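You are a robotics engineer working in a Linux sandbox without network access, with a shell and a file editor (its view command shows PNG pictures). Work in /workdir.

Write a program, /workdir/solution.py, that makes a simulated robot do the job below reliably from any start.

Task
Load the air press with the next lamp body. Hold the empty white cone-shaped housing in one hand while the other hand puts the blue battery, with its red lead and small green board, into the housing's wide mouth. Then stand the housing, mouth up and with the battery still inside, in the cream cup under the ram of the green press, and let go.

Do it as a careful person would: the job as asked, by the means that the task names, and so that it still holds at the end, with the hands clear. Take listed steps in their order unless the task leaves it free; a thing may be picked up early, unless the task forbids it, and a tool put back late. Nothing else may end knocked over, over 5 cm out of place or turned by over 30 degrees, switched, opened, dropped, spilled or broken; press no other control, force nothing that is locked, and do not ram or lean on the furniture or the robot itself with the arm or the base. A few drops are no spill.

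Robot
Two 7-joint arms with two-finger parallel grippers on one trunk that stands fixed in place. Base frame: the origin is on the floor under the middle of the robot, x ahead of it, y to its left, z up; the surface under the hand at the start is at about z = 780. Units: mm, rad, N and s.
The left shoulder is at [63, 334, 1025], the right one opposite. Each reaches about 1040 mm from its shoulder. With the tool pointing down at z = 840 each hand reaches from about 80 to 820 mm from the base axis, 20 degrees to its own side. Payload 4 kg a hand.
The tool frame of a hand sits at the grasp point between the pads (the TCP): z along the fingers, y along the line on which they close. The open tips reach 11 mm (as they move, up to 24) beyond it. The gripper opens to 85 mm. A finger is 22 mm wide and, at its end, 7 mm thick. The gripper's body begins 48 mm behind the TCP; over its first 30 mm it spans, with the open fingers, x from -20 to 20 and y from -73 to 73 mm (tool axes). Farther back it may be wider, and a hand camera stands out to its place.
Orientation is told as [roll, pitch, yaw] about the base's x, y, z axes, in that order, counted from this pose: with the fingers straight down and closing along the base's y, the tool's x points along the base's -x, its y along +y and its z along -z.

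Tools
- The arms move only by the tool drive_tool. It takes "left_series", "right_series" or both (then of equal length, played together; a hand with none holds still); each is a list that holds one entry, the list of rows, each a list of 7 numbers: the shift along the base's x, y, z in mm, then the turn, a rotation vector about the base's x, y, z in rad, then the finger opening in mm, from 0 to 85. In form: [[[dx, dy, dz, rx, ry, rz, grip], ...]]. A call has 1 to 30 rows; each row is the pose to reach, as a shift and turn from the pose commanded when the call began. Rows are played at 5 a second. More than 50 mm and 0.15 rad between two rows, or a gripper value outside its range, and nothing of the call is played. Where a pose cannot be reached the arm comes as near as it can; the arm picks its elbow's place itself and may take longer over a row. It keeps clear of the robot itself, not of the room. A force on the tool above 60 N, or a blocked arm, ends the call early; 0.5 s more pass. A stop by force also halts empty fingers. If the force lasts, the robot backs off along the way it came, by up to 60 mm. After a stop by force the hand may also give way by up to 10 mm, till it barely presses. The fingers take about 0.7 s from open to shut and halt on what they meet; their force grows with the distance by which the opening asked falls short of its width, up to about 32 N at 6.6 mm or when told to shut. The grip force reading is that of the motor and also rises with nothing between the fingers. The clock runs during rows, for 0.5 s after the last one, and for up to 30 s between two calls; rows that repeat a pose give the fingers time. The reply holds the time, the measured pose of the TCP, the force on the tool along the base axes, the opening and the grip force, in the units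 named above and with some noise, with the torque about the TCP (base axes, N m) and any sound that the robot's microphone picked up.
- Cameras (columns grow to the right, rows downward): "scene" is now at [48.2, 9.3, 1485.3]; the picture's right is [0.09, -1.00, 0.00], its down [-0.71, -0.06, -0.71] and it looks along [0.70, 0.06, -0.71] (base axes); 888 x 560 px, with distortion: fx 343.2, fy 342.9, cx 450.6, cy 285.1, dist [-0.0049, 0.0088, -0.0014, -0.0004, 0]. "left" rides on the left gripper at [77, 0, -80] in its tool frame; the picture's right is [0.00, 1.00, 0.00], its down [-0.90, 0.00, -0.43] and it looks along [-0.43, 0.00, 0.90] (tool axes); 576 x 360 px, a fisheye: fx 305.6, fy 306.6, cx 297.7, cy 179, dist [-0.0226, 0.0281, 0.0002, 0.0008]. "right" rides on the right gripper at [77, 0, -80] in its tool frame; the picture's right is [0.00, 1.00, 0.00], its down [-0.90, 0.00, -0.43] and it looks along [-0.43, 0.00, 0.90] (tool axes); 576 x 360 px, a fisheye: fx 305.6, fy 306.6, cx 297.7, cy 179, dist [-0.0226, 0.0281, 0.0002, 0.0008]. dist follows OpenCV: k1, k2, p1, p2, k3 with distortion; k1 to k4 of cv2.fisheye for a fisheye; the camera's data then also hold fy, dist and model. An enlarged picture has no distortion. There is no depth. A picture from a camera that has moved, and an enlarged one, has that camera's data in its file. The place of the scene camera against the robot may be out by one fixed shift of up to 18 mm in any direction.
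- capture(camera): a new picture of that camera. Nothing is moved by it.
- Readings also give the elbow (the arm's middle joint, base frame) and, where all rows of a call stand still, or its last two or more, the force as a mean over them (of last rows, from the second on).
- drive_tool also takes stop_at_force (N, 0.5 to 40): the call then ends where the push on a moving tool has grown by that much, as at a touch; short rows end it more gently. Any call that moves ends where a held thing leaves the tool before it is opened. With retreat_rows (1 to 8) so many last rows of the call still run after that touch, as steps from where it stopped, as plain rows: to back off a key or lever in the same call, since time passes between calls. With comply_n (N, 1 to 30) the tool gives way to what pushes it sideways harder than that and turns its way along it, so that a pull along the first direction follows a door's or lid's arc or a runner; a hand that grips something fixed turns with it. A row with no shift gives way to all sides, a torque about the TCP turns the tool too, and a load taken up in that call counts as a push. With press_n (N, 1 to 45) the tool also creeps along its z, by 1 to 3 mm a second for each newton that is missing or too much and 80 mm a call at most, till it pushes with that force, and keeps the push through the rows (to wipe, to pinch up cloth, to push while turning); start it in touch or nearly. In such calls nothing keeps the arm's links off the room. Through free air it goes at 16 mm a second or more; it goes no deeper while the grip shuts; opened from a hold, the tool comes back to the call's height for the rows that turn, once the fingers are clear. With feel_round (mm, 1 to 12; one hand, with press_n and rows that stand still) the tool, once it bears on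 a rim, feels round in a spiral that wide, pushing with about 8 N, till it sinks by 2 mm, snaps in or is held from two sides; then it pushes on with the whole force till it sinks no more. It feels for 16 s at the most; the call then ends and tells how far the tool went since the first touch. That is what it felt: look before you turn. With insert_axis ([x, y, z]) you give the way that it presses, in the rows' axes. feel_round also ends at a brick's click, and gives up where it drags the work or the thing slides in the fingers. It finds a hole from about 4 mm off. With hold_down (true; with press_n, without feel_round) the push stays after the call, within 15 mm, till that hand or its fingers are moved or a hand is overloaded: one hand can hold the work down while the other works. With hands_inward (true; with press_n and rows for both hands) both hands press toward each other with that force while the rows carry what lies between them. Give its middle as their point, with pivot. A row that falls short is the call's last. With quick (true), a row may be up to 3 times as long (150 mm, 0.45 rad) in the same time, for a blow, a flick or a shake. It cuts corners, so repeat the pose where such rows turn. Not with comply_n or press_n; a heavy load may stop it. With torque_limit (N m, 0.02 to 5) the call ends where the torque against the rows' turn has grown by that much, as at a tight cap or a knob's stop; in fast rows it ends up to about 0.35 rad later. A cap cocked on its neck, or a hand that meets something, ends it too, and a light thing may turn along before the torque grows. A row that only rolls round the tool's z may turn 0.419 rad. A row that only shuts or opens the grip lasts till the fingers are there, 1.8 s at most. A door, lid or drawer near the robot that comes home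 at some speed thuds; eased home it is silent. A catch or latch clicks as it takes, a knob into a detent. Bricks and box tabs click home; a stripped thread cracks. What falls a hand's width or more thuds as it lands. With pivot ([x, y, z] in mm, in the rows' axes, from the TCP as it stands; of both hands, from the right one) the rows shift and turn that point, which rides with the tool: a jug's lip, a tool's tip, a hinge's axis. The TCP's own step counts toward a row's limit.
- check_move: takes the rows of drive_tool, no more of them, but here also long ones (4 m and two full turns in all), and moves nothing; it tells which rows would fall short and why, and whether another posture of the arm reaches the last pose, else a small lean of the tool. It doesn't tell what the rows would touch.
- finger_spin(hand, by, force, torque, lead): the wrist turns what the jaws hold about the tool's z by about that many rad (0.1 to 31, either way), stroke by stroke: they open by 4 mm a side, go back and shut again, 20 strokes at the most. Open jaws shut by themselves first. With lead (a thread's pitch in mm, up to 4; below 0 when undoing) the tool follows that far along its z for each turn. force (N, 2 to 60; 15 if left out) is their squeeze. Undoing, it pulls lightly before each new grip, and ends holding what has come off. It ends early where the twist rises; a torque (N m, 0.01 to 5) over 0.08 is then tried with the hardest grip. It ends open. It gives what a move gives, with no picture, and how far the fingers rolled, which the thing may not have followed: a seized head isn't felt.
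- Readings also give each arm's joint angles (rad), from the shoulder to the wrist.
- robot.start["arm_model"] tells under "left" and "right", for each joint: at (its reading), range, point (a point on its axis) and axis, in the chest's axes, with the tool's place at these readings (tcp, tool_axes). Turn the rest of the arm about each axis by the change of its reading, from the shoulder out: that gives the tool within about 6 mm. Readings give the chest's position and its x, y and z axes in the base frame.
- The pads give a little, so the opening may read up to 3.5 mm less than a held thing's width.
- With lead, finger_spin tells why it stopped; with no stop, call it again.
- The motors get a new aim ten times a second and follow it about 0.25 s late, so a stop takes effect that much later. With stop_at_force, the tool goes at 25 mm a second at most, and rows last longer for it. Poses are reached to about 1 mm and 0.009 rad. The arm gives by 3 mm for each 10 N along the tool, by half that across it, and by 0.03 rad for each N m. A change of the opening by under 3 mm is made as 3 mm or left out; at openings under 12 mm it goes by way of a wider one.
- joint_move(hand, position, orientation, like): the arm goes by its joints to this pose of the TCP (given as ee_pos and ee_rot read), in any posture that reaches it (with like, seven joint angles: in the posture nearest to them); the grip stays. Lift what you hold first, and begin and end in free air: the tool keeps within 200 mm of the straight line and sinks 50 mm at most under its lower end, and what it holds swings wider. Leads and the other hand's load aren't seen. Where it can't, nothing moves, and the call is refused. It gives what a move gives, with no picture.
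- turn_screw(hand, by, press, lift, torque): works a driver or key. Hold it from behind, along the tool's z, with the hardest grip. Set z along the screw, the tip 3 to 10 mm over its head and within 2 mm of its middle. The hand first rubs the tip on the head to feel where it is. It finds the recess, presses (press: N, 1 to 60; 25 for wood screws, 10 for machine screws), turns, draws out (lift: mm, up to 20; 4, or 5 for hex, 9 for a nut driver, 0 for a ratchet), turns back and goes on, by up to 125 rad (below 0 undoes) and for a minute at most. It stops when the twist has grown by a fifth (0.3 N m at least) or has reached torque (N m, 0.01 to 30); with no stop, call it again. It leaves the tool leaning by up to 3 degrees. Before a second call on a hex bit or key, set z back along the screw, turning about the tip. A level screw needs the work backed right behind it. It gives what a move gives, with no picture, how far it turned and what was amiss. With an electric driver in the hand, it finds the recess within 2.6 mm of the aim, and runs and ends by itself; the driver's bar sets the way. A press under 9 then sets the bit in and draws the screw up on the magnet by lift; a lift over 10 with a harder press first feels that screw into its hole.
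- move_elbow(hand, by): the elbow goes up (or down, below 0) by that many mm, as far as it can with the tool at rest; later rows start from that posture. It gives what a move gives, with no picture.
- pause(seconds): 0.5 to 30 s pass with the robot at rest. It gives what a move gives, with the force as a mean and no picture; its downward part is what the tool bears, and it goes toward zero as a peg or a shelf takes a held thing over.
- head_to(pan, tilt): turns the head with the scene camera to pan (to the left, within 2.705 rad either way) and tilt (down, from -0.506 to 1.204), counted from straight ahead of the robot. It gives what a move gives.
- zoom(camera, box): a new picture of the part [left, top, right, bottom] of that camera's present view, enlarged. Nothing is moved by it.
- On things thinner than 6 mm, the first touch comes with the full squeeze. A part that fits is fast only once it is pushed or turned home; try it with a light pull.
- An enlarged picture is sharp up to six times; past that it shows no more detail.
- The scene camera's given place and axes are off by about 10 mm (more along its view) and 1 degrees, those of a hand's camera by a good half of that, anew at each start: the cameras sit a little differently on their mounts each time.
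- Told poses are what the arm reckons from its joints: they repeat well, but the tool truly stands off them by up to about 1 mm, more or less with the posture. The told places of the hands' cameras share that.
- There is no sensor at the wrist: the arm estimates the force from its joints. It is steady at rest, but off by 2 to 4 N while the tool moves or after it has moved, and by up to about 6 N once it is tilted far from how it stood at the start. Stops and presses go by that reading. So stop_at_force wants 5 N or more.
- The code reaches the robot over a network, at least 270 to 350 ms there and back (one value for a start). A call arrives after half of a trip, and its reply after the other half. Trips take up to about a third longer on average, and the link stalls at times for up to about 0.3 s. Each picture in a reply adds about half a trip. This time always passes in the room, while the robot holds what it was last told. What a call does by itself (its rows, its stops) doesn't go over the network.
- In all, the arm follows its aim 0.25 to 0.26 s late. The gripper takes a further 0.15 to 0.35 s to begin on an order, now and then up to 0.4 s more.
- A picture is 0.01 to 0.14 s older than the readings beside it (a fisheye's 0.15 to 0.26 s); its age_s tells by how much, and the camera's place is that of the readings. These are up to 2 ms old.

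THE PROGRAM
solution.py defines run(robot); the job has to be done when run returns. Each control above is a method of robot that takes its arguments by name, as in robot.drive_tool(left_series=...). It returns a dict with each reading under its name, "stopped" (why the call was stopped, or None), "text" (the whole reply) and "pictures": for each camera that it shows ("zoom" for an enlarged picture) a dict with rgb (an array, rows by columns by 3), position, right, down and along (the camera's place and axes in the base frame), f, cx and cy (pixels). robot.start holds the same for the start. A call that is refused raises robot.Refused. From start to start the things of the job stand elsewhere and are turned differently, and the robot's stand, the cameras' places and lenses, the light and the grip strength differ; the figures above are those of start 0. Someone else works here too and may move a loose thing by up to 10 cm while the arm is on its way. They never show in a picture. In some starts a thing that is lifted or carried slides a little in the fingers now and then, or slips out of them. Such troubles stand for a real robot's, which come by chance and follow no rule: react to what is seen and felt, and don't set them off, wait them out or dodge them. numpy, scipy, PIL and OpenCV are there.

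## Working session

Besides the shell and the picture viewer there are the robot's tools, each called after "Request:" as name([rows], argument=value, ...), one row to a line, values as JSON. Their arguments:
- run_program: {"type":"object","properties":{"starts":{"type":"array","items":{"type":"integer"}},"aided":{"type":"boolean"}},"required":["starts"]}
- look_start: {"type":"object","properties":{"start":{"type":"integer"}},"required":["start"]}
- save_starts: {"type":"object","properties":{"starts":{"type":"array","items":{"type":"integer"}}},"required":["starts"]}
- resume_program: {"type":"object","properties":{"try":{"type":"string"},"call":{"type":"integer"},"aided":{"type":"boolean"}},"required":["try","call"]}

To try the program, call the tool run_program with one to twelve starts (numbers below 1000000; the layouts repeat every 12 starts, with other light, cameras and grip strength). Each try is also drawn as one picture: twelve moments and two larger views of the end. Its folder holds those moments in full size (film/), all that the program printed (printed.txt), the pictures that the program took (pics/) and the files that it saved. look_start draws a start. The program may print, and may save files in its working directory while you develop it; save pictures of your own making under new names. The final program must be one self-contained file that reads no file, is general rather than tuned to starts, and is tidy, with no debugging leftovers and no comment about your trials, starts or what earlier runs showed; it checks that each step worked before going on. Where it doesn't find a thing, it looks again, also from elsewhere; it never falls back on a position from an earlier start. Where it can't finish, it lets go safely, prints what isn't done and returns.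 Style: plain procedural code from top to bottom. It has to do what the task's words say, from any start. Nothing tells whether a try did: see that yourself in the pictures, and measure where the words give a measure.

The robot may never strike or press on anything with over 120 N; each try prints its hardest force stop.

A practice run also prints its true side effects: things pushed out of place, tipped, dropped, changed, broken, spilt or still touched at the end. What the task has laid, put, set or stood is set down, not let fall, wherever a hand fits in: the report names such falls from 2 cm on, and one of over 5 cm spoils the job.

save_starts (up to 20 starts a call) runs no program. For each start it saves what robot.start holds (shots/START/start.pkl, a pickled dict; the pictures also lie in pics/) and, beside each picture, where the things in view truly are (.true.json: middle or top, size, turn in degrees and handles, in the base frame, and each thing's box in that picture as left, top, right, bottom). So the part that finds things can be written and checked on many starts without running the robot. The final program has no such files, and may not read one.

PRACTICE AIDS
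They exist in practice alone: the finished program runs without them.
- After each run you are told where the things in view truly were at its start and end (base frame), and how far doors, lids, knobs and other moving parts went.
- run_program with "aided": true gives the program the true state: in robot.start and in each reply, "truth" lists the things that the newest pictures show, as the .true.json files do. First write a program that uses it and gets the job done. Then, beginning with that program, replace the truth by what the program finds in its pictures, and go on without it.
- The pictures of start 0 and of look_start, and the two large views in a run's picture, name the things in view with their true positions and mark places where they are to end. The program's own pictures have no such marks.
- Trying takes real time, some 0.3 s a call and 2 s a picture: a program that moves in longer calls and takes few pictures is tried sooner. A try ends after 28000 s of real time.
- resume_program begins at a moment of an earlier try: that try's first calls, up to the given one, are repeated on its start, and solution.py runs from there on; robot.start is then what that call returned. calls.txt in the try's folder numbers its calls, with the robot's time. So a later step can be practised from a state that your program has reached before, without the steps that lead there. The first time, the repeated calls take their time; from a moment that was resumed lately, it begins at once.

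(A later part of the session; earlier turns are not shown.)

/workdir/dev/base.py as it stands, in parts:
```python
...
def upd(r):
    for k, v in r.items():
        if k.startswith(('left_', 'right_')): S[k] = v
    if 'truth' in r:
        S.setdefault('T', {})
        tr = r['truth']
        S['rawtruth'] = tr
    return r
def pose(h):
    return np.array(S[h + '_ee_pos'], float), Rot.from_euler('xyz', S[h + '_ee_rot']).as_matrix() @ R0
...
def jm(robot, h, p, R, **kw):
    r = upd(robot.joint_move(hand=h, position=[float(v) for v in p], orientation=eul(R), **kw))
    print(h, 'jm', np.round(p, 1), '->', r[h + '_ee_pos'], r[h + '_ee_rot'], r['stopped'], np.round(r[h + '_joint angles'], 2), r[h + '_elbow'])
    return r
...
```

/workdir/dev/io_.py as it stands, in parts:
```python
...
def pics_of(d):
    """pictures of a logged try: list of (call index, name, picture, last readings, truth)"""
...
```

View /tmp/a.png

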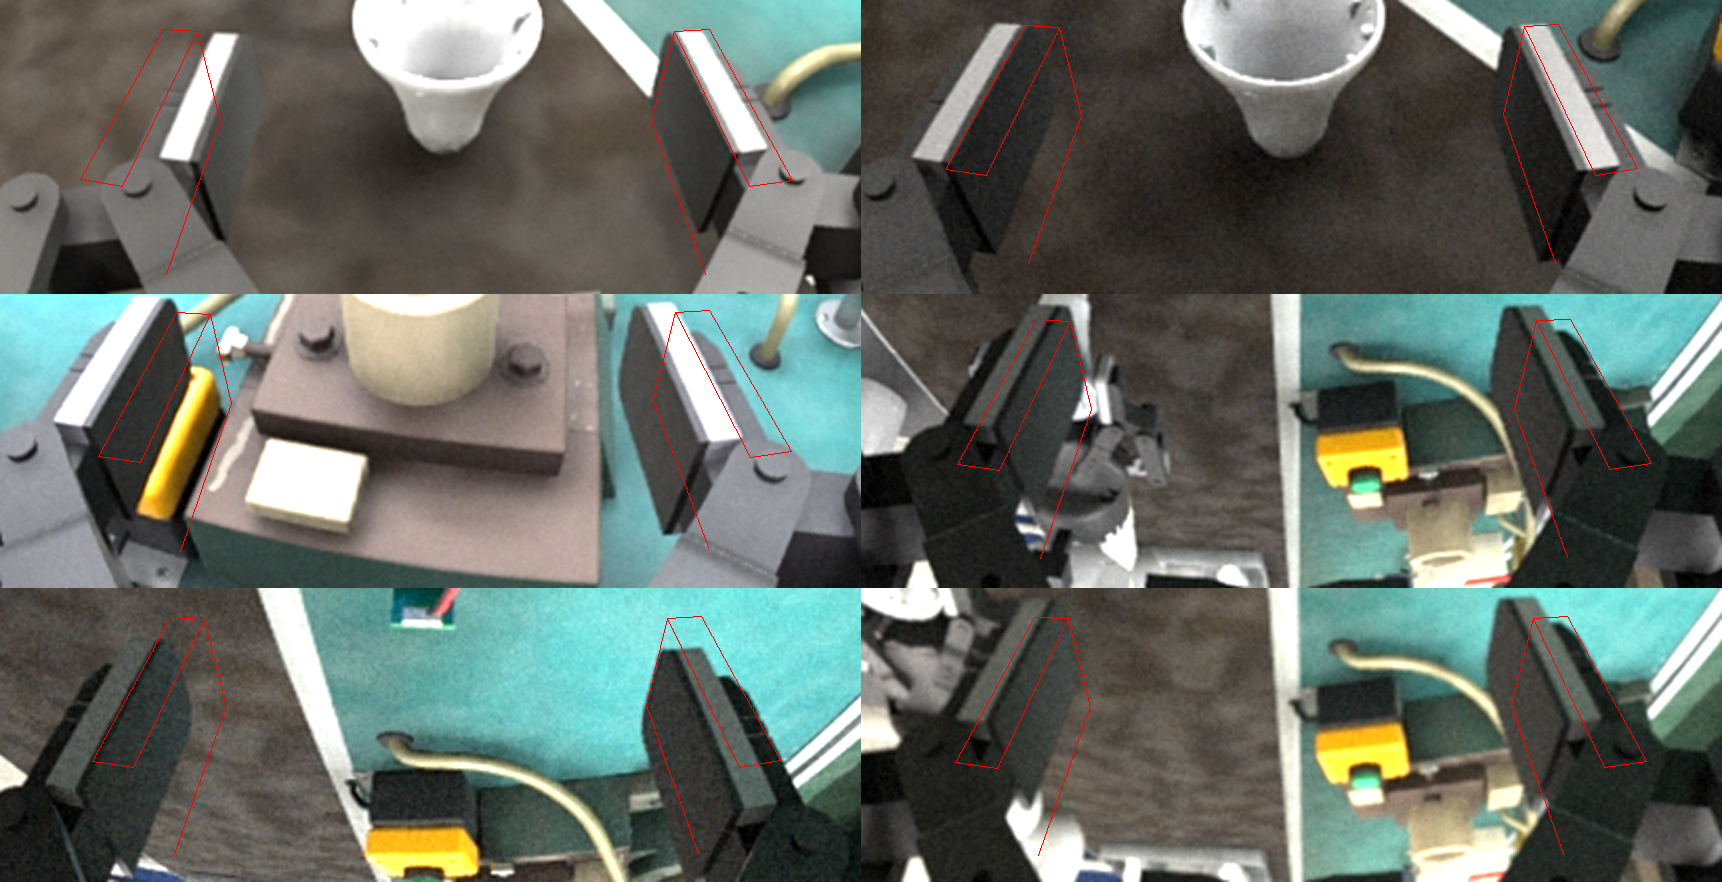

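```bash
cd /workdir; cat > dev/vis.py <<'EOF'
import numpy as np, cv2
from scipy.optimize import least_squares
from scipy.spatial.transform import Rotation as Rot
UP = np.array([0.0, 0.0, 1.0])
HOUSING = np.array([(12.3, 0), (12.3, 9), (16.0, 14), (17.2, 24), (18.6, 30), (20.0, 36), (21.9, 42), (24.1, 48), (26.7, 54), (29.6, 60), (32.5, 66), (33.4, 69), (33.2, 71.7)])
CELL = np.array([(9.1, 0.3), (9.1, 64.7)])
def unit(v):
    return v / (np.linalg.norm(v, axis=-1, keepdims=True) + 1e-12)
def project(pic, points):
    d = np.asarray(points, float) - pic['position']
    x, y, z = d @ pic['right'], d @ pic['down'], d @ pic['along']
    k = pic.get('dist')
    if pic.get('model') == 'fisheye':
        r = np.hypot(x, y) + 1e-9
        t = np.arctan2(r, z)
        s = t * np.polyval([k[3], k[2], k[1], k[0], 1], t * t) / r
        x, y = x * s, y * s
    else:
        z = np.maximum(z, 1.0)
        x, y = x / z, y / z
        if k is not None:
            r2 = np.minimum(x * x + y * y, 4.0)
            s = np.polyval([k[4], k[1], k[0], 1], r2)
            x, y = (x * s + 2 * k[2] * x * y + k[3] * (r2 + 2 * x * x), y * s + 2 * k[3] * x * y + k[2] * (r2 + 2 * y * y))
    return np.stack([pic['f'] * x + pic['cx'], pic.get('fy', pic['f']) * y + pic['cy']], -1)
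def sample(image, uv):
    flat = uv.reshape(-1, 2)
    pad = -len(flat) % 256
    grid = np.vstack([flat, np.zeros((pad, 2))]).astype(np.float32).reshape(-1, 256, 2)
    out = cv2.remap(image, grid, None, cv2.INTER_LINEAR, borderMode=cv2.BORDER_REPLICATE)
    return out.reshape((-1,) + image.shape[2:])[:len(flat)].reshape(uv.shape[:-1] + image.shape[2:])
def in_view(pic, uv, margin=2):
    h, w = pic['rgb'].shape[:2]
    return (uv[..., 0] > margin) & (uv[..., 0] < w - 1 - margin) & (uv[..., 1] > margin) & (uv[..., 1] < h - 1 - margin)
def channels(pic, blur=0.8):
    return cv2.GaussianBlur(pic['rgb'].astype(np.float32), (0, 0), blur)
def whiteness(pic):
    return np.log(channels(pic).min(2) + 25)
def blueness(pic):
    c = channels(pic)
    return np.clip(2 * (c[..., 2] - c[..., :2].max(2)) / (c[..., 2] + 25), 0, 1)
def creaminess(pic):
    return np.log(channels(pic)[..., 0] + 25)
def across(axis):
    u = unit(np.cross(axis, [0.3, 0.8, 0.52]))
    return u, np.cross(axis, u)
def circle(centre, axis, radius, eye, n=72):
    u, v = across(axis)
    a = np.arange(n)[:, None] * 2 * np.pi / n
    radial = np.cos(a) * u + np.sin(a) * v
    points = centre + radius * radial
    normals = unit(np.cross(points - eye, np.cross(axis, radial)))
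    return points, normals * np.sign(np.sum(normals * radial, 1, keepdims=True))
def silhouette(profile, foot, axis, eye):
    h = np.linspace(profile[0, 1], profile[-1, 1], 40)
    r = np.interp(h, profile[:, 1], profile[:, 0])
    slope = np.gradient(r, h)
    high = (eye - foot) @ axis
    toward = eye - foot - high * axis
    c = (r + slope * (high - h)) / (np.linalg.norm(toward) + 1e-6)
    ok = np.abs(c) < 1
    parts = [circle(foot + h[i] * axis, axis, r[i], eye, int(3 * r[i])) for i in (0, -1)]
    for side in (-1, 1):
        radial = np.outer(c[ok], unit(toward)) + np.outer(side * np.sqrt(1 - c[ok] ** 2), np.cross(axis, unit(toward)))
        parts.append((foot + np.outer(h[ok], axis) + r[ok, None] * radial, unit(radial - np.outer(slope[ok], axis))))
    points, normals = (np.vstack(p) for p in zip(*parts))
    ray = points[:, None] - foot + np.arange(-80, 80, 1.0)[:, None] * unit(points - eye)[:, None]
    along = ray @ axis
    off = np.linalg.norm(ray - along[..., None] * axis, axis=-1)
    clear = (off > np.interp(along, profile[:, 1], profile[:, 0], 0, 0) - 0.25).all(1)
    return points[clear], normals[clear]
def pixel_normals(pic, points, normals):
    """Pixel places of outline points, their outward normals there, and pixels per mm."""
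    uv = project(pic, points)
    tangent = unit(project(pic, points + 0.1 * np.cross(normals, unit(points - pic['position']))) - uv)
    out = project(pic, points + 0.1 * normals) - uv
    n = np.stack([tangent[..., 1], -tangent[..., 0]], -1)
    scale = np.sum(n * out, -1) * 10
    return uv, n * np.sign(scale)[..., None], np.abs(scale)
def contrast(feature, uv, n, step):
    d = sample(feature, uv - n * step) - sample(feature, uv + n * step)
    return d if feature.ndim == 2 else np.linalg.norm(d, axis=-1)
def search(pic, feature, points, normals, shifts, slack):
    _, n, scale = pixel_normals(pic, points, normals)
    step = max(1.2, slack * float(np.median(scale)))
    uv = project(pic, points + shifts[:, None])
    score = (np.clip(contrast(feature, uv, n, step), -0.1, 0.35) * in_view(pic, uv)).mean(1)
    return shifts[score.argmax()], score.max() / 0.35
def edges(pic, feature, points, normals, reach):
    uv, n, scale = pixel_normals(pic, points, normals)
    width = max(3.0, reach * float(np.median(scale)))
    t = np.arange(-width, width + 0.01, 0.25)
    c = contrast(feature, uv[:, None] + t[:, None] * n[:, None], n[:, None], 1.0)
    best = (np.minimum(c, 0.15 + 0.3 * c) * np.exp(-0.7 * (t / width) ** 2)).argmax(1)
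    found = uv + t[best, None] * n
    good = (c[np.arange(len(c)), best] > 0.04) & (best > 0) & (best < len(t) - 1) & in_view(pic, found)
    return found, n, scale, good, in_view(pic, uv)
def fit(pic, feature, outline, place, axis, sd_place=(30, 30, 30), sd_tilt=1e-4, reaches=(4, 2.5, 1.5, 1.2)):
    place0, axis0 = place, axis
    for reach in reaches:
        points, normals = outline(place, axis, pic['position'])
        found, n, scale, good, seen = edges(pic, feature, points, normals, reach)
        if good.sum() < 12:
            return place, axis, 0.0
        u, v = across(axis)
        def moved(x):
            turn = Rot.from_rotvec((x[3] * u + x[4] * v) / 50).as_matrix()
            return place + x[:3], turn @ axis, place + x[:3] + (points - place) @ turn.T
        def misses(x):
            return np.sum((project(pic, moved(x)[2]) - found) * n, 1) / scale
        def cost(x):
            m = misses(x)[good] / (reach / 4)
            p, a, _ = moved(x)
            return np.r_[np.sign(m) * np.sqrt(np.log1p(m * m)), (p - place0) / sd_place, (a - axis0) / sd_tilt]
        x = least_squares(cost, np.zeros(5), max_nfev=15).x
        near = np.abs(misses(x)) < np.maximum(0.6, 0.7 / scale)
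        place, axis, _ = moved(x)
    return place, axis, float((good & near).sum() / max(seen.sum(), 1))
def grid(*ranges):
    return np.stack(np.meshgrid(*[np.arange(-r, r + 1e-6, s) for r, s in ranges]), -1).reshape(-1, len(ranges))
PAD = dict(y0=42.6, y1=43.6, y2=50.0, z0=-24.0, z1=11.0, x=11.0)
def pads(tcp, R, eye, d=PAD):
    y0, y1, y2, z0, z1, x = (d[k] for k in ('y0', 'y1', 'y2', 'z0', 'z1', 'x'))
    lines = [((x, y1, z0 + 1), (x, y1, z1 - 1), 12), ((x, y2, z0 + 1), (x, y2, z1 - 1), 12), ((x, y1 + 1, z1), (x, y2 - 1, z1), 8),
             ((x, y1 + 1, z0), (x, y2 - 1, z0), 5), ((x - 3, y0, z1), (5 - x, y0, z1), 8), ((-x, y0, z0 + 5), (-x, y0, z1 - 5), 8)]
    points, tangents = [], []
    for side in (-1, 1):
        for a, b, n in lines:
            points += list(tcp + (np.linspace(a, b, n) * [1, side, 1]) @ R.T)
            tangents += [R @ (np.subtract(b, a) * [1, side, 1])] * n
    points = np.array(points)
    return points, unit(np.cross(tangents, points - eye))
EOF
cat > /tmp/t.py <<'EOF'
import sys,time; sys.path.insert(0,'/workdir/dev')
from base import *; from io_ import *; from vis import *
np.set_printoptions(precision=1,suppress=True,linewidth=200)
rows=[]
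for s in range(1,13):
    out=[]
    for i,n,p,r,T in pics_of(f'runs/006_start{s}'):
        if i in (6,10,12,45,19,21) or (i==0 and n!='scene'):
            upd(r); P,R=pose(n)
            F=np.log(channels(p)+15)
            pts,nr=pads(P,R,p['position'])
            sh,sc=search(p,F,pts,nr,grid((12,1),(12,1),(14,2))@np.array([p['right'],p['down'],p['along']]),0.5)
            q,_,sup=fit(p,F,lambda pl,ax,eye:pads(pl,R,eye),P+sh,UP,reaches=(1.5,1,1))
            out.append((n,i,(q-P)@R,sup))
            if (s,i) in ((1,10),(2,10),(6,6),(1,19),(2,21),(7,19)):
                im=cv2.resize(np.clip(p['rgb'][220:360,90:500].astype(float)*2,0,255).astype(np.uint8),None,fx=2.1,fy=2.1,interpolation=cv2.INTER_CUBIC)
                for u in (project(p,pts+q-P)-[90,220]+0.5)*2.1-0.5: cv2.circle(im,tuple(np.round(u).astype(int)),1,(255,0,0),-1)
                rows.append(im)
    for h in('right','left'): print(s,h[0],*[f'{i}:{v}{sup:.2f}' for n,i,v,sup in out if n==h])
cv2.imwrite('/tmp/a.png',np.vstack([np.hstack(rows[i:i+2]) for i in (0,2,4)])[...,::-1])
EOF
time python3 /tmp/t.py
```

```text
1 r 0:[-8.7  6.4 11.3]0.92 6:[-9.2  4.  12.8]0.95 10:[-9.3  4.8 12.8]1.00 12:[-9.3  4.  13. ]0.98 45:[-9.3  3.8 12.1]0.91
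1 l 0:[-0.  -3.1  7.8]0.89 19:[-1.5 -3.3  7.7]0.95 21:[-1.6 -3.8  7.6]0.94
2 r 0:[ 2.1 -6.  -2.9]0.92 6:[ 1.9 -4.7 -0.9]0.93 10:[ 2.4 -4.6 -2.8]0.92 12:[ 1.3 -4.6 -3.4]0.98 45:[ 1.4 -3.9 -1.7]0.93
2 l 0:[ 1.3 -3.8 -5.9]0.68 19:[  1.   -4.9 -10.6]0.92 21:[  1.5  -4.8 -10.5]0.88
3 r 0:[-6.6 -6.6 -1.5]0.82 6:[-8.4 -4.8 -1.9]0.84 10:[-7.5 -5.5 -2.7]0.87 12:[-8.3 -5.5 -3.3]0.91 45:[-8.4 -4.  -1.8]0.95
3 l 0:[ 0.9 -1.2 -1.7]0.81 19:[ 0.8 -0.8 -1.7]0.92 21:[ 1.  -0.7 -1.2]0.90
4 r 0:[  7.6   9.1 -11.4]0.98 6:[  5.1   7.7 -12. ]0.99 10:[  5.8   7.3 -12. ]0.95 12:[  5.9   7.  -11.8]0.92 45:[  5.8   8.3 -12.3]0.99
4 l 0:[-8.   6.5  2.3]0.92 19:[-9.   7.3  2.5]0.93 21:[-8.3  7.1  2.6]0.85
5 r 0:[-2.8  2.4  1.3]0.93 6:[-5.   2.8  1.3]0.98 10:[-4.2  2.4 -0.1]0.98 12:[-5.   2.1  0.9]0.94 45:[-4.9  3.3  0.8]1.00
5 l 0:[  0.8  -2.4 -13.5]0.92 19:[  1.2  -0.8 -13.3]0.91 21:[  1.7  -1.3 -13.3]0.86
6 r 0:[ 4.8 -6.3  1.9]0.88 6:[ 1.9 -8.2  1.5]0.89 10:[ 3.4 -8.8  1.9]0.91 12:[ 3.6 -8.4  2.3]0.89 45:[ 2.3 -7.9  1.8]0.96
6 l 0:[-4.4 -0.2  0.1]0.92 19:[-6.1  0.4  1.3]0.94 21:[-5.5  1.   0.6]0.89
7 r 0:[ 4.  -2.2 -1. ]0.94 6:[ 4.1 -0.8  0.4]0.94 10:[ 4.5 -0.7 -2. ]0.96 12:[ 4.1 -1.2 -0.4]0.95 45:[ 3.9 -0.6  0.8]0.98
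7 l 0:[-0.5 -2.9  6.9]0.95 19:[ 0.2 -4.   6.4]0.91 21:[ 0.2 -3.5  7. ]0.93
8 r 0:[ 4.   2.7 -4.3]0.92 6:[ 3.  -0.6 -3.9]0.94 10:[ 2.8 -0.2 -4.5]0.86 12:[ 3.1 -0.2 -4.4]0.92 45:[ 2.   0.4 -3.1]0.95
8 l 0:[ 1.  -6.8  2.6]0.77 19:[-1.2 -6.2  2.8]0.90 21:[-0.1 -7.3  2.9]0.88
9 r 0:[ 8.  -0.5 -3.2]0.68 6:[ 5.3  1.3 -7.8]0.97 10:[ 5.4 -0.1 -8.2]0.93 12:[ 4.8 -0.3 -7.4]0.96 45:[ 4.4  1.4 -6.8]1.00
9 l 0:[-3.2 -0.4 -4. ]0.81 19:[-3.1  1.1 -3.5]0.89 21:[-3.4  0.9 -3.8]0.95
10 r 0:[ -0.6  -0.2 -11.5]0.91 6:[ -0.8   2.3 -10.4]0.97 10:[ -0.4   2.5 -11.6]0.96 12:[ -0.5   2.  -11.6]0.93 45:[-0.7  3.  -9.8]0.97
10 l 0:[ 3.   5.  -9.7]0.91 19:[  3.    4.  -10.7]0.90 21:[  3.2   4.4 -10.2]0.92
11 r 0:[ 1.5 -2.4 -3.2]0.97 6:[-0.7  0.2 -3.8]0.99 10:[-0.3 -1.6 -4.1]0.94 12:[-1.  -1.3 -4.4]0.96 45:[-1.3  0.3 -4. ]0.97
11 l 0:[  1.    7.2 -12.6]0.87 19:[  2.1   9.  -12.5]0.87 21:[  2.3   9.1 -12.1]0.90
12 r 0:[-2.4 -3.5 -0.2]0.92 6:[-3.5 -1.1  0.5]1.00 10:[-3.6 -1.9 -1.1]0.93 12:[-3.7 -1.4 -1.3]0.94 45:[-4.5 -0.5  0.5]0.97
12 l 0:[ 4.3  4.1 -5.3]0.93 19:[ 5.4  4.2 -6.9]0.88 21:[ 5.5  4.7 -7.1]0.88
real	0m24.545s
user	0m23.493s
sys	0m2.450s
```

View /tmp/a.png

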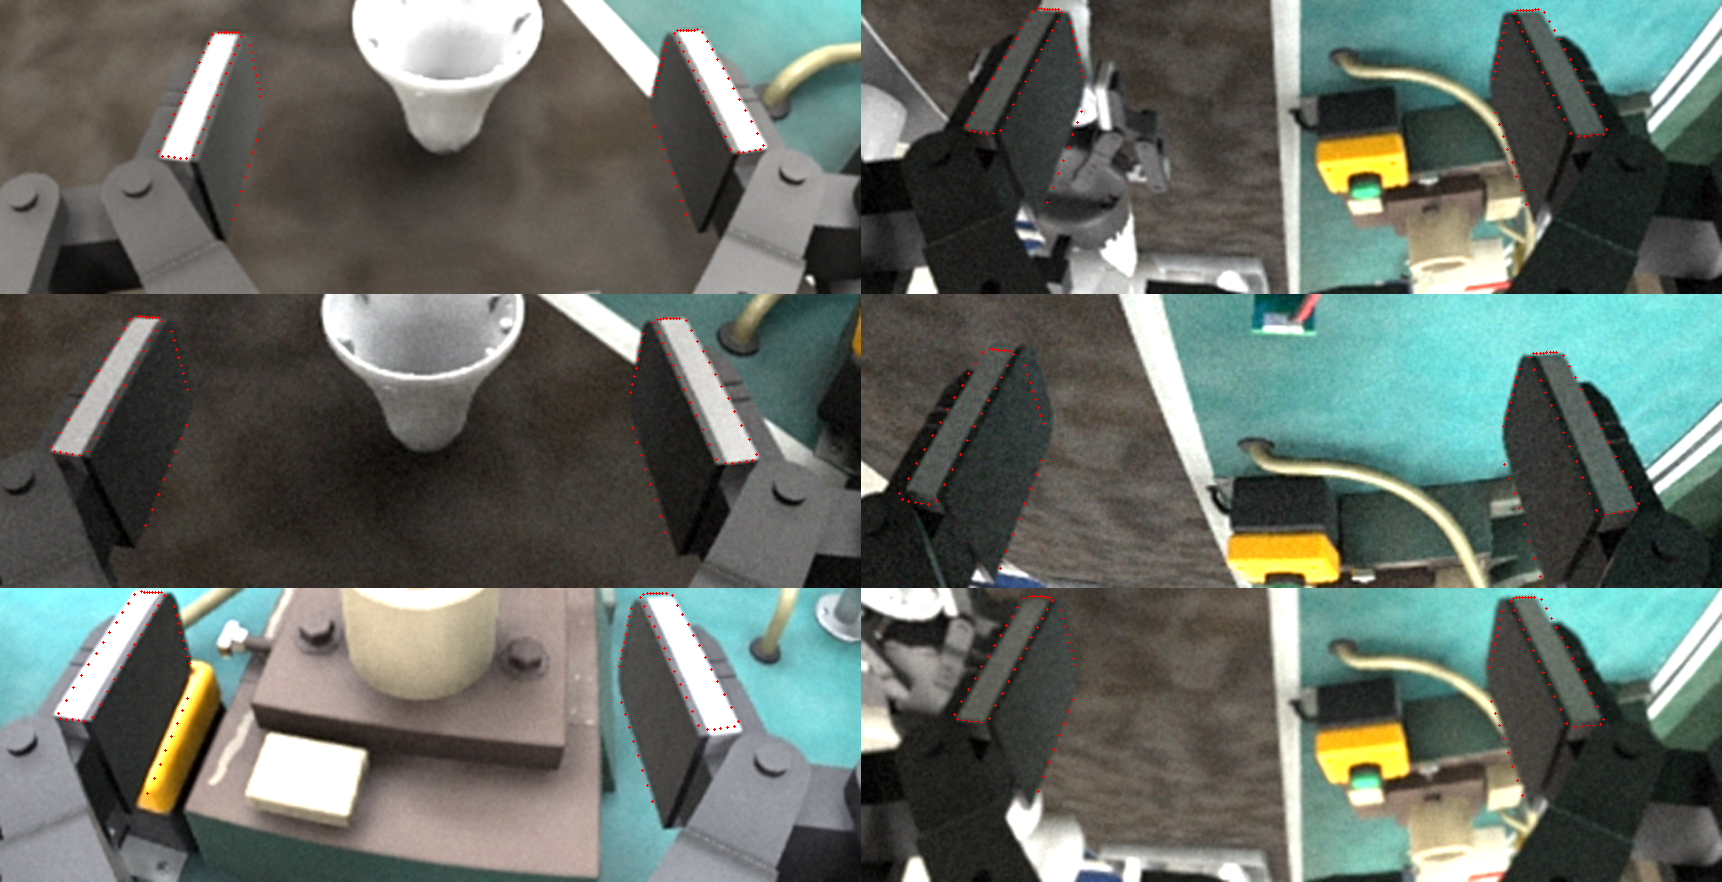

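```bash
cd /workdir; ls; ls dev runs; cat dev/base.py; cat dev/e3.py
```

```text
dev
pics
runs
shots
solution.py
start0
dev:
base.py
e1.py
e2.py
e3.py
io_.py
kin.py
mont.py
slide.py
vis.py

runs:
002_start1
003_start0
004_start0
005_start0
006_start1
006_start10
006_start11
006_start12
006_start2
006_start3
006_start4
006_start5
006_start6
006_start7
006_start8
006_start9
import numpy as np, cv2
from scipy.spatial.transform import Rotation as Rot
R0 = np.diag([-1.0, 1.0, -1.0])
S = {}
def upd(r):
    for k, v in r.items():
        if k.startswith(('left_', 'right_')): S[k] = v
    if 'truth' in r:
        S.setdefault('T', {})
        tr = r['truth']
        S['rawtruth'] = tr
    return r
def pose(h):
    return np.array(S[h + '_ee_pos'], float), Rot.from_euler('xyz', S[h + '_ee_rot']).as_matrix() @ R0
def axes(yaw, down):
    """tool z heading yaw, dipping by down; camera above"""
    z = np.array([np.cos(yaw) * np.cos(down), np.sin(yaw) * np.cos(down), -np.sin(down)])
    y = np.array([np.sin(yaw), -np.cos(yaw), 0])
    return np.column_stack([np.cross(y, z), y, z])
def rows_to(h, p, R, g, step=40, turn=0.13):
    p0, Ra = pose(h)
    d = np.array(p, float) - p0
    w = Rot.from_matrix(R @ Ra.T).as_rotvec() if R is not None else np.zeros(3)
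    n = int(max(1, np.ceil(np.linalg.norm(d) / step), np.ceil(np.linalg.norm(w) / turn)))
    return [[*map(float, d * (i + 1) / n), *map(float, w * (i + 1) / n), float(g)] for i in range(n)]
def go(robot, h, p, R, g, step=40, **kw):
    rows = rows_to(h, p, R, g, step)
    r = upd(robot.drive_tool(**{h + '_series': [rows]}, **kw))
    print(h, 'go', np.round(p, 1), '->', r[h + '_ee_pos'], r[h + '_ee_rot'], 'F', r[h + '_wrist_force'], 'w', r[h + '_width'], r['stopped'], list(r.get('pictures', {})), np.round(r[h + '_joint angles'], 2), r[h + '_elbow'])
    return r
def eul(R):
    return [float(v) for v in Rot.from_matrix(R @ R0).as_euler('xyz')]
def jm(robot, h, p, R, **kw):
    r = upd(robot.joint_move(hand=h, position=[float(v) for v in p], orientation=eul(R), **kw))
    print(h, 'jm', np.round(p, 1), '->', r[h + '_ee_pos'], r[h + '_ee_rot'], r['stopped'], np.round(r[h + '_joint angles'], 2), r[h + '_elbow'])
    return r
def project(pic, P):
    P = np.atleast_2d(P) - pic['position']
    c = np.stack([P @ pic['right'], P @ pic['down'], P @ pic['along']], -1)
    x, y = c[:, 0] / c[:, 2], c[:, 1] / c[:, 2]
    m = pic.get('model'); k = pic.get('dist')
    if m == 'fisheye':
        rr = np.hypot(c[:, 0], c[:, 1]) + 1e-12
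        t = np.arctan2(rr, c[:, 2])
        td = t * (1 + k[0] * t**2 + k[1] * t**4 + k[2] * t**6 + k[3] * t**8)
        x, y = c[:, 0] / rr * td, c[:, 1] / rr * td
    elif m == 'radial':
        r2 = x * x + y * y
        q = 1 + k[0] * r2 + k[1] * r2**2 + k[4] * r2**3
        x, y = x * q + 2 * k[2] * x * y + k[3] * (r2 + 2 * x * x), y * q + k[2] * (r2 + 2 * y * y) + 2 * k[3] * x * y
    return np.stack([pic['f'] * x + pic['cx'], pic.get('fy', pic['f']) * y + pic['cy']], -1)
def zoom_at(robot, cam, pic, P, half):
    u, v = project(pic, P)[0]
    r = robot.zoom(camera=cam, box=[int(u - half), int(v - half), int(u + half), int(v + half)])
    z = r['pictures']['zoom']
    print('zoom', cam, round(u), round(v), {a: (b if a != 'rgb' else b.shape) for a, b in z.items()})
    return z
import pickle
LOG = []
class Proxy:
    def __init__(s, r): s.r = r; s.start = r.start; s.Refused = r.Refused; LOG.append(('start', {}, strip(r.start)))
    def __getattr__(s, n):
        def f(**kw):
            x = getattr(s.r, n)(**kw); LOG.append((n, kw, strip(x))); return x
        return f
def strip(x):
    y = dict(x); y['pictures'] = {c: {k: v for k, v in p.items() if k != 'rgb'} for c, p in x.get('pictures', {}).items()}
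    return y
TT = {}
def tr(r):
    for t in r.get('truth', []): TT[t['name']] = t
    seen = [t['name'] for t in r.get('truth', [])]
    print('      ', r.get('clock'), *[f"{n[:3]}{'' if n in seen else '?'} {TT[n]['centre']} y{TT[n].get('yaw')} t{TT[n].get('tilt')}" for n in ('fitted housing', 'battery') if n in TT])
    return np.array(TT['fitted housing']['centre']), np.array(TT['battery']['centre']) if 'battery' in TT else None
def mv(robot, h, p, R, g, step=40, **kw):
    r = upd(robot.drive_tool(**{h + '_series': [rows_to(h, p, R, g, step)]}, **kw))
    print(h, np.round(p), '->', r[h + '_ee_pos'], 'w', r[h + '_width'], r[h + '_grasp_force'], r['stopped'] or '', [l for l in r['text'].split('\n') if 'sound' in l or 'hear' in l] or '')
    return tr(r)
def grip(robot, h, g):
    r = upd(robot.drive_tool(**{h + '_series': [[[0, 0, 0, 0, 0, 0, g]] * 2]}))
    print(h, 'grip', g, r[h + '_width'], r[h + '_grasp_force'], r['stopped'])
    return tr(r)
def zoom_c(robot, cam, pic, P, half):
    u, v = project(pic, P)[0]
    hh, ww = pic['rgb'].shape[:2]
    u = np.clip(u, half, ww - half); v = np.clip(v, half, hh - half)
    return robot.zoom(camera=cam, box=[int(u - half), int(v - half), int(u + half), int(v + half)])
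def down(yaw, lean=0.0):
    x = np.array([np.cos(yaw), np.sin(yaw), 0]); z = np.array([0, 0, -1.0])
    x, z = x * np.cos(lean) + z * np.sin(lean), z * np.cos(lean) - x * np.sin(lean)
    return np.column_stack([x, np.cross(z, x), z])
def hd(yaw): return np.array([np.cos(yaw), np.sin(yaw), 0])
def run(robot):
    robot = Proxy(robot)
    try: job(robot)
    finally: pickle.dump(LOG, open('log.pkl', 'wb'))
def job(robot):
    upd(robot.start); tr(robot.start)
    robot.head_to(pan=-0.1, tilt=0.8)
    mv(robot, 'left', [430, 320, 1100], None, 85)
    jm(robot, 'right', [450, -200, 1000], axes(1.1, 0.5), like=[-0.25,1.1,-0.3,2.1,0.9,-1.2,0.4])
    r = robot.capture(camera='scene'); sc = r['pictures']['scene']
    H, B = tr(r); N = np.array(TT['press nest']['top'])
    dip = 0.17; GH = 63
    mv(robot, 'right', N - 110 * hd(0.35) + [0, 0, 95], axes(0.35, dip), 85)
    r = robot.capture(camera='right')
    mv(robot, 'right', [480, -200, 980], axes(1.0, 0.3), 85)
    r = robot.capture(camera='scene'); H, B = tr(r)
    for k in range(4):
        for yaw in np.arange(0.5, 1.8, 0.05):
            if np.linalg.norm(np.array([H[0], H[1], 900]) - 400 * hd(yaw) - [63, -334, 1025]) > 290 and H[0] - 400 * np.cos(yaw) > 200: break
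        a = hd(yaw); R = axes(yaw, dip)
        G = np.array([H[0], H[1], 780 + GH])
        H1, B = mv(robot, 'right', G - 90 * a + [0, 0, 70], R, 85)
        r = robot.capture(camera='right'); H1, B = tr(r)
        if np.linalg.norm(H1 - H) < 5:
            H1, B = mv(robot, 'right', G - 60 * a, R, 85)
            r = robot.capture(camera='right'); H1, B = tr(r)
        if np.linalg.norm(H1 - H) < 5:
            H1, B = mv(robot, 'right', G, R, 85, step=15)
        if np.linalg.norm(H1 - H) < 5: break
        print('MOVED housing'); H = H1
        mv(robot, 'right', pose('right')[0] + [0, 0, 90], None, 85)
    grip(robot, 'right', 57)
    mv(robot, 'right', G + [0, 0, 30], R, 57, step=10)
    M = np.array([450, 0, 780 + GH + 30]); R = axes(1.45, dip)
    mv(robot, 'right', M, R, 57, step=25)
    r = robot.capture(camera='right'); H, B = tr(r)
    RL = down(np.pi / 2, 0.35)
    jm(robot, 'left', [B[0] - 60, B[1] + 50, 980], RL, like=[0.26, 0.92, -0.08, 1.11, 0.07, 1.11, -1.9])
    r = robot.capture(camera='left'); H, B = tr(r)
    for k in range(4):
        RL = down(np.radians(TT['battery']['yaw']) + np.pi, 0.35)
        GB = np.array([B[0], B[1], 850.0]) + 3 * RL[:, 0] * [1, 1, 0]
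        mv(robot, 'left', GB - RL[:, 2] * 50, RL, 85)
        r = robot.capture(camera='left'); H, B1 = tr(r)
        zoom_c(robot, 'left', r['pictures']['left'], B1 + [0, 0, 20], 90)
        if np.linalg.norm(B1 - B) < 5:
            H, B1 = mv(robot, 'left', GB, RL, 45, step=15)
        if np.linalg.norm(B1 - B) < 5: break
        print('MOVED battery'); B = B1
        mv(robot, 'left', pose('left')[0] + [0, 0, 60], None, 85)
    grip(robot, 'left', 0)
    mv(robot, 'left', GB + [0, 0, 50], RL, 0, step=15)
    RL = down(1.45, 0.35)
    mv(robot, 'left', [M[0] + 30, M[1] + 80, 967], RL, 0, step=30)
    mv(robot, 'left', [M[0], M[1], 967], RL, 0, step=30)
    r = robot.capture(camera='right'); H, B = tr(r)
    r = robot.capture(camera='left'); H, B = tr(r)
    zoom_c(robot, 'scene', sc, M + [0, 0, 50], 60)
    if S['left_width'] < 10 or S['right_width'] < 59: print('LOST'); robot.pause(seconds=2); tr(robot.capture(camera='scene')); return
    p = pose('left')[0] + [H[0] - B[0], H[1] - B[1], 0]
    mv(robot, 'left', p, RL, 0)
    p = p + [0, 0, (H[2] - 36) - (B[2] - 32.5) + 6]
    mv(robot, 'left', p, RL, 0, step=8, stop_at_force=6)
    grip(robot, 'left', 23)
    mv(robot, 'left', pose('left')[0] + [0, 0, 60], RL, 23, step=12)
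    mv(robot, 'left', [450, 250, 1050], RL, 23)
    r = robot.capture(camera='right'); H, B = tr(r)
    mv(robot, 'right', [500, -80, 918 + GH], axes(1.2, dip), 57, step=25)
    R = axes(0.35, dip); a = hd(0.35)
    P = np.array([N[0], N[1], 918 + GH])
    mv(robot, 'right', P - 110 * a, R, 57, step=25)
    r = robot.capture(camera='right'); H, B = tr(r)
    if S['right_width'] < 59: print('LOST'); robot.pause(seconds=2); tr(robot.capture(camera='scene')); return
    p = pose('right')[0] + [N[0] - H[0], N[1] - H[1], 0]
    mv(robot, 'right', p, R, 57, step=20)
    r = robot.capture(camera='right'); H, B = tr(r)
    mv(robot, 'right', p + [0, 0, -60], R, 57, step=5, stop_at_force=6)
    grip(robot, 'right', 85)
    mv(robot, 'right', pose('right')[0] - 100 * a + [0, 0, 20], R, 85, step=20)
    r = robot.capture(camera='right'); H, B = tr(r)
```

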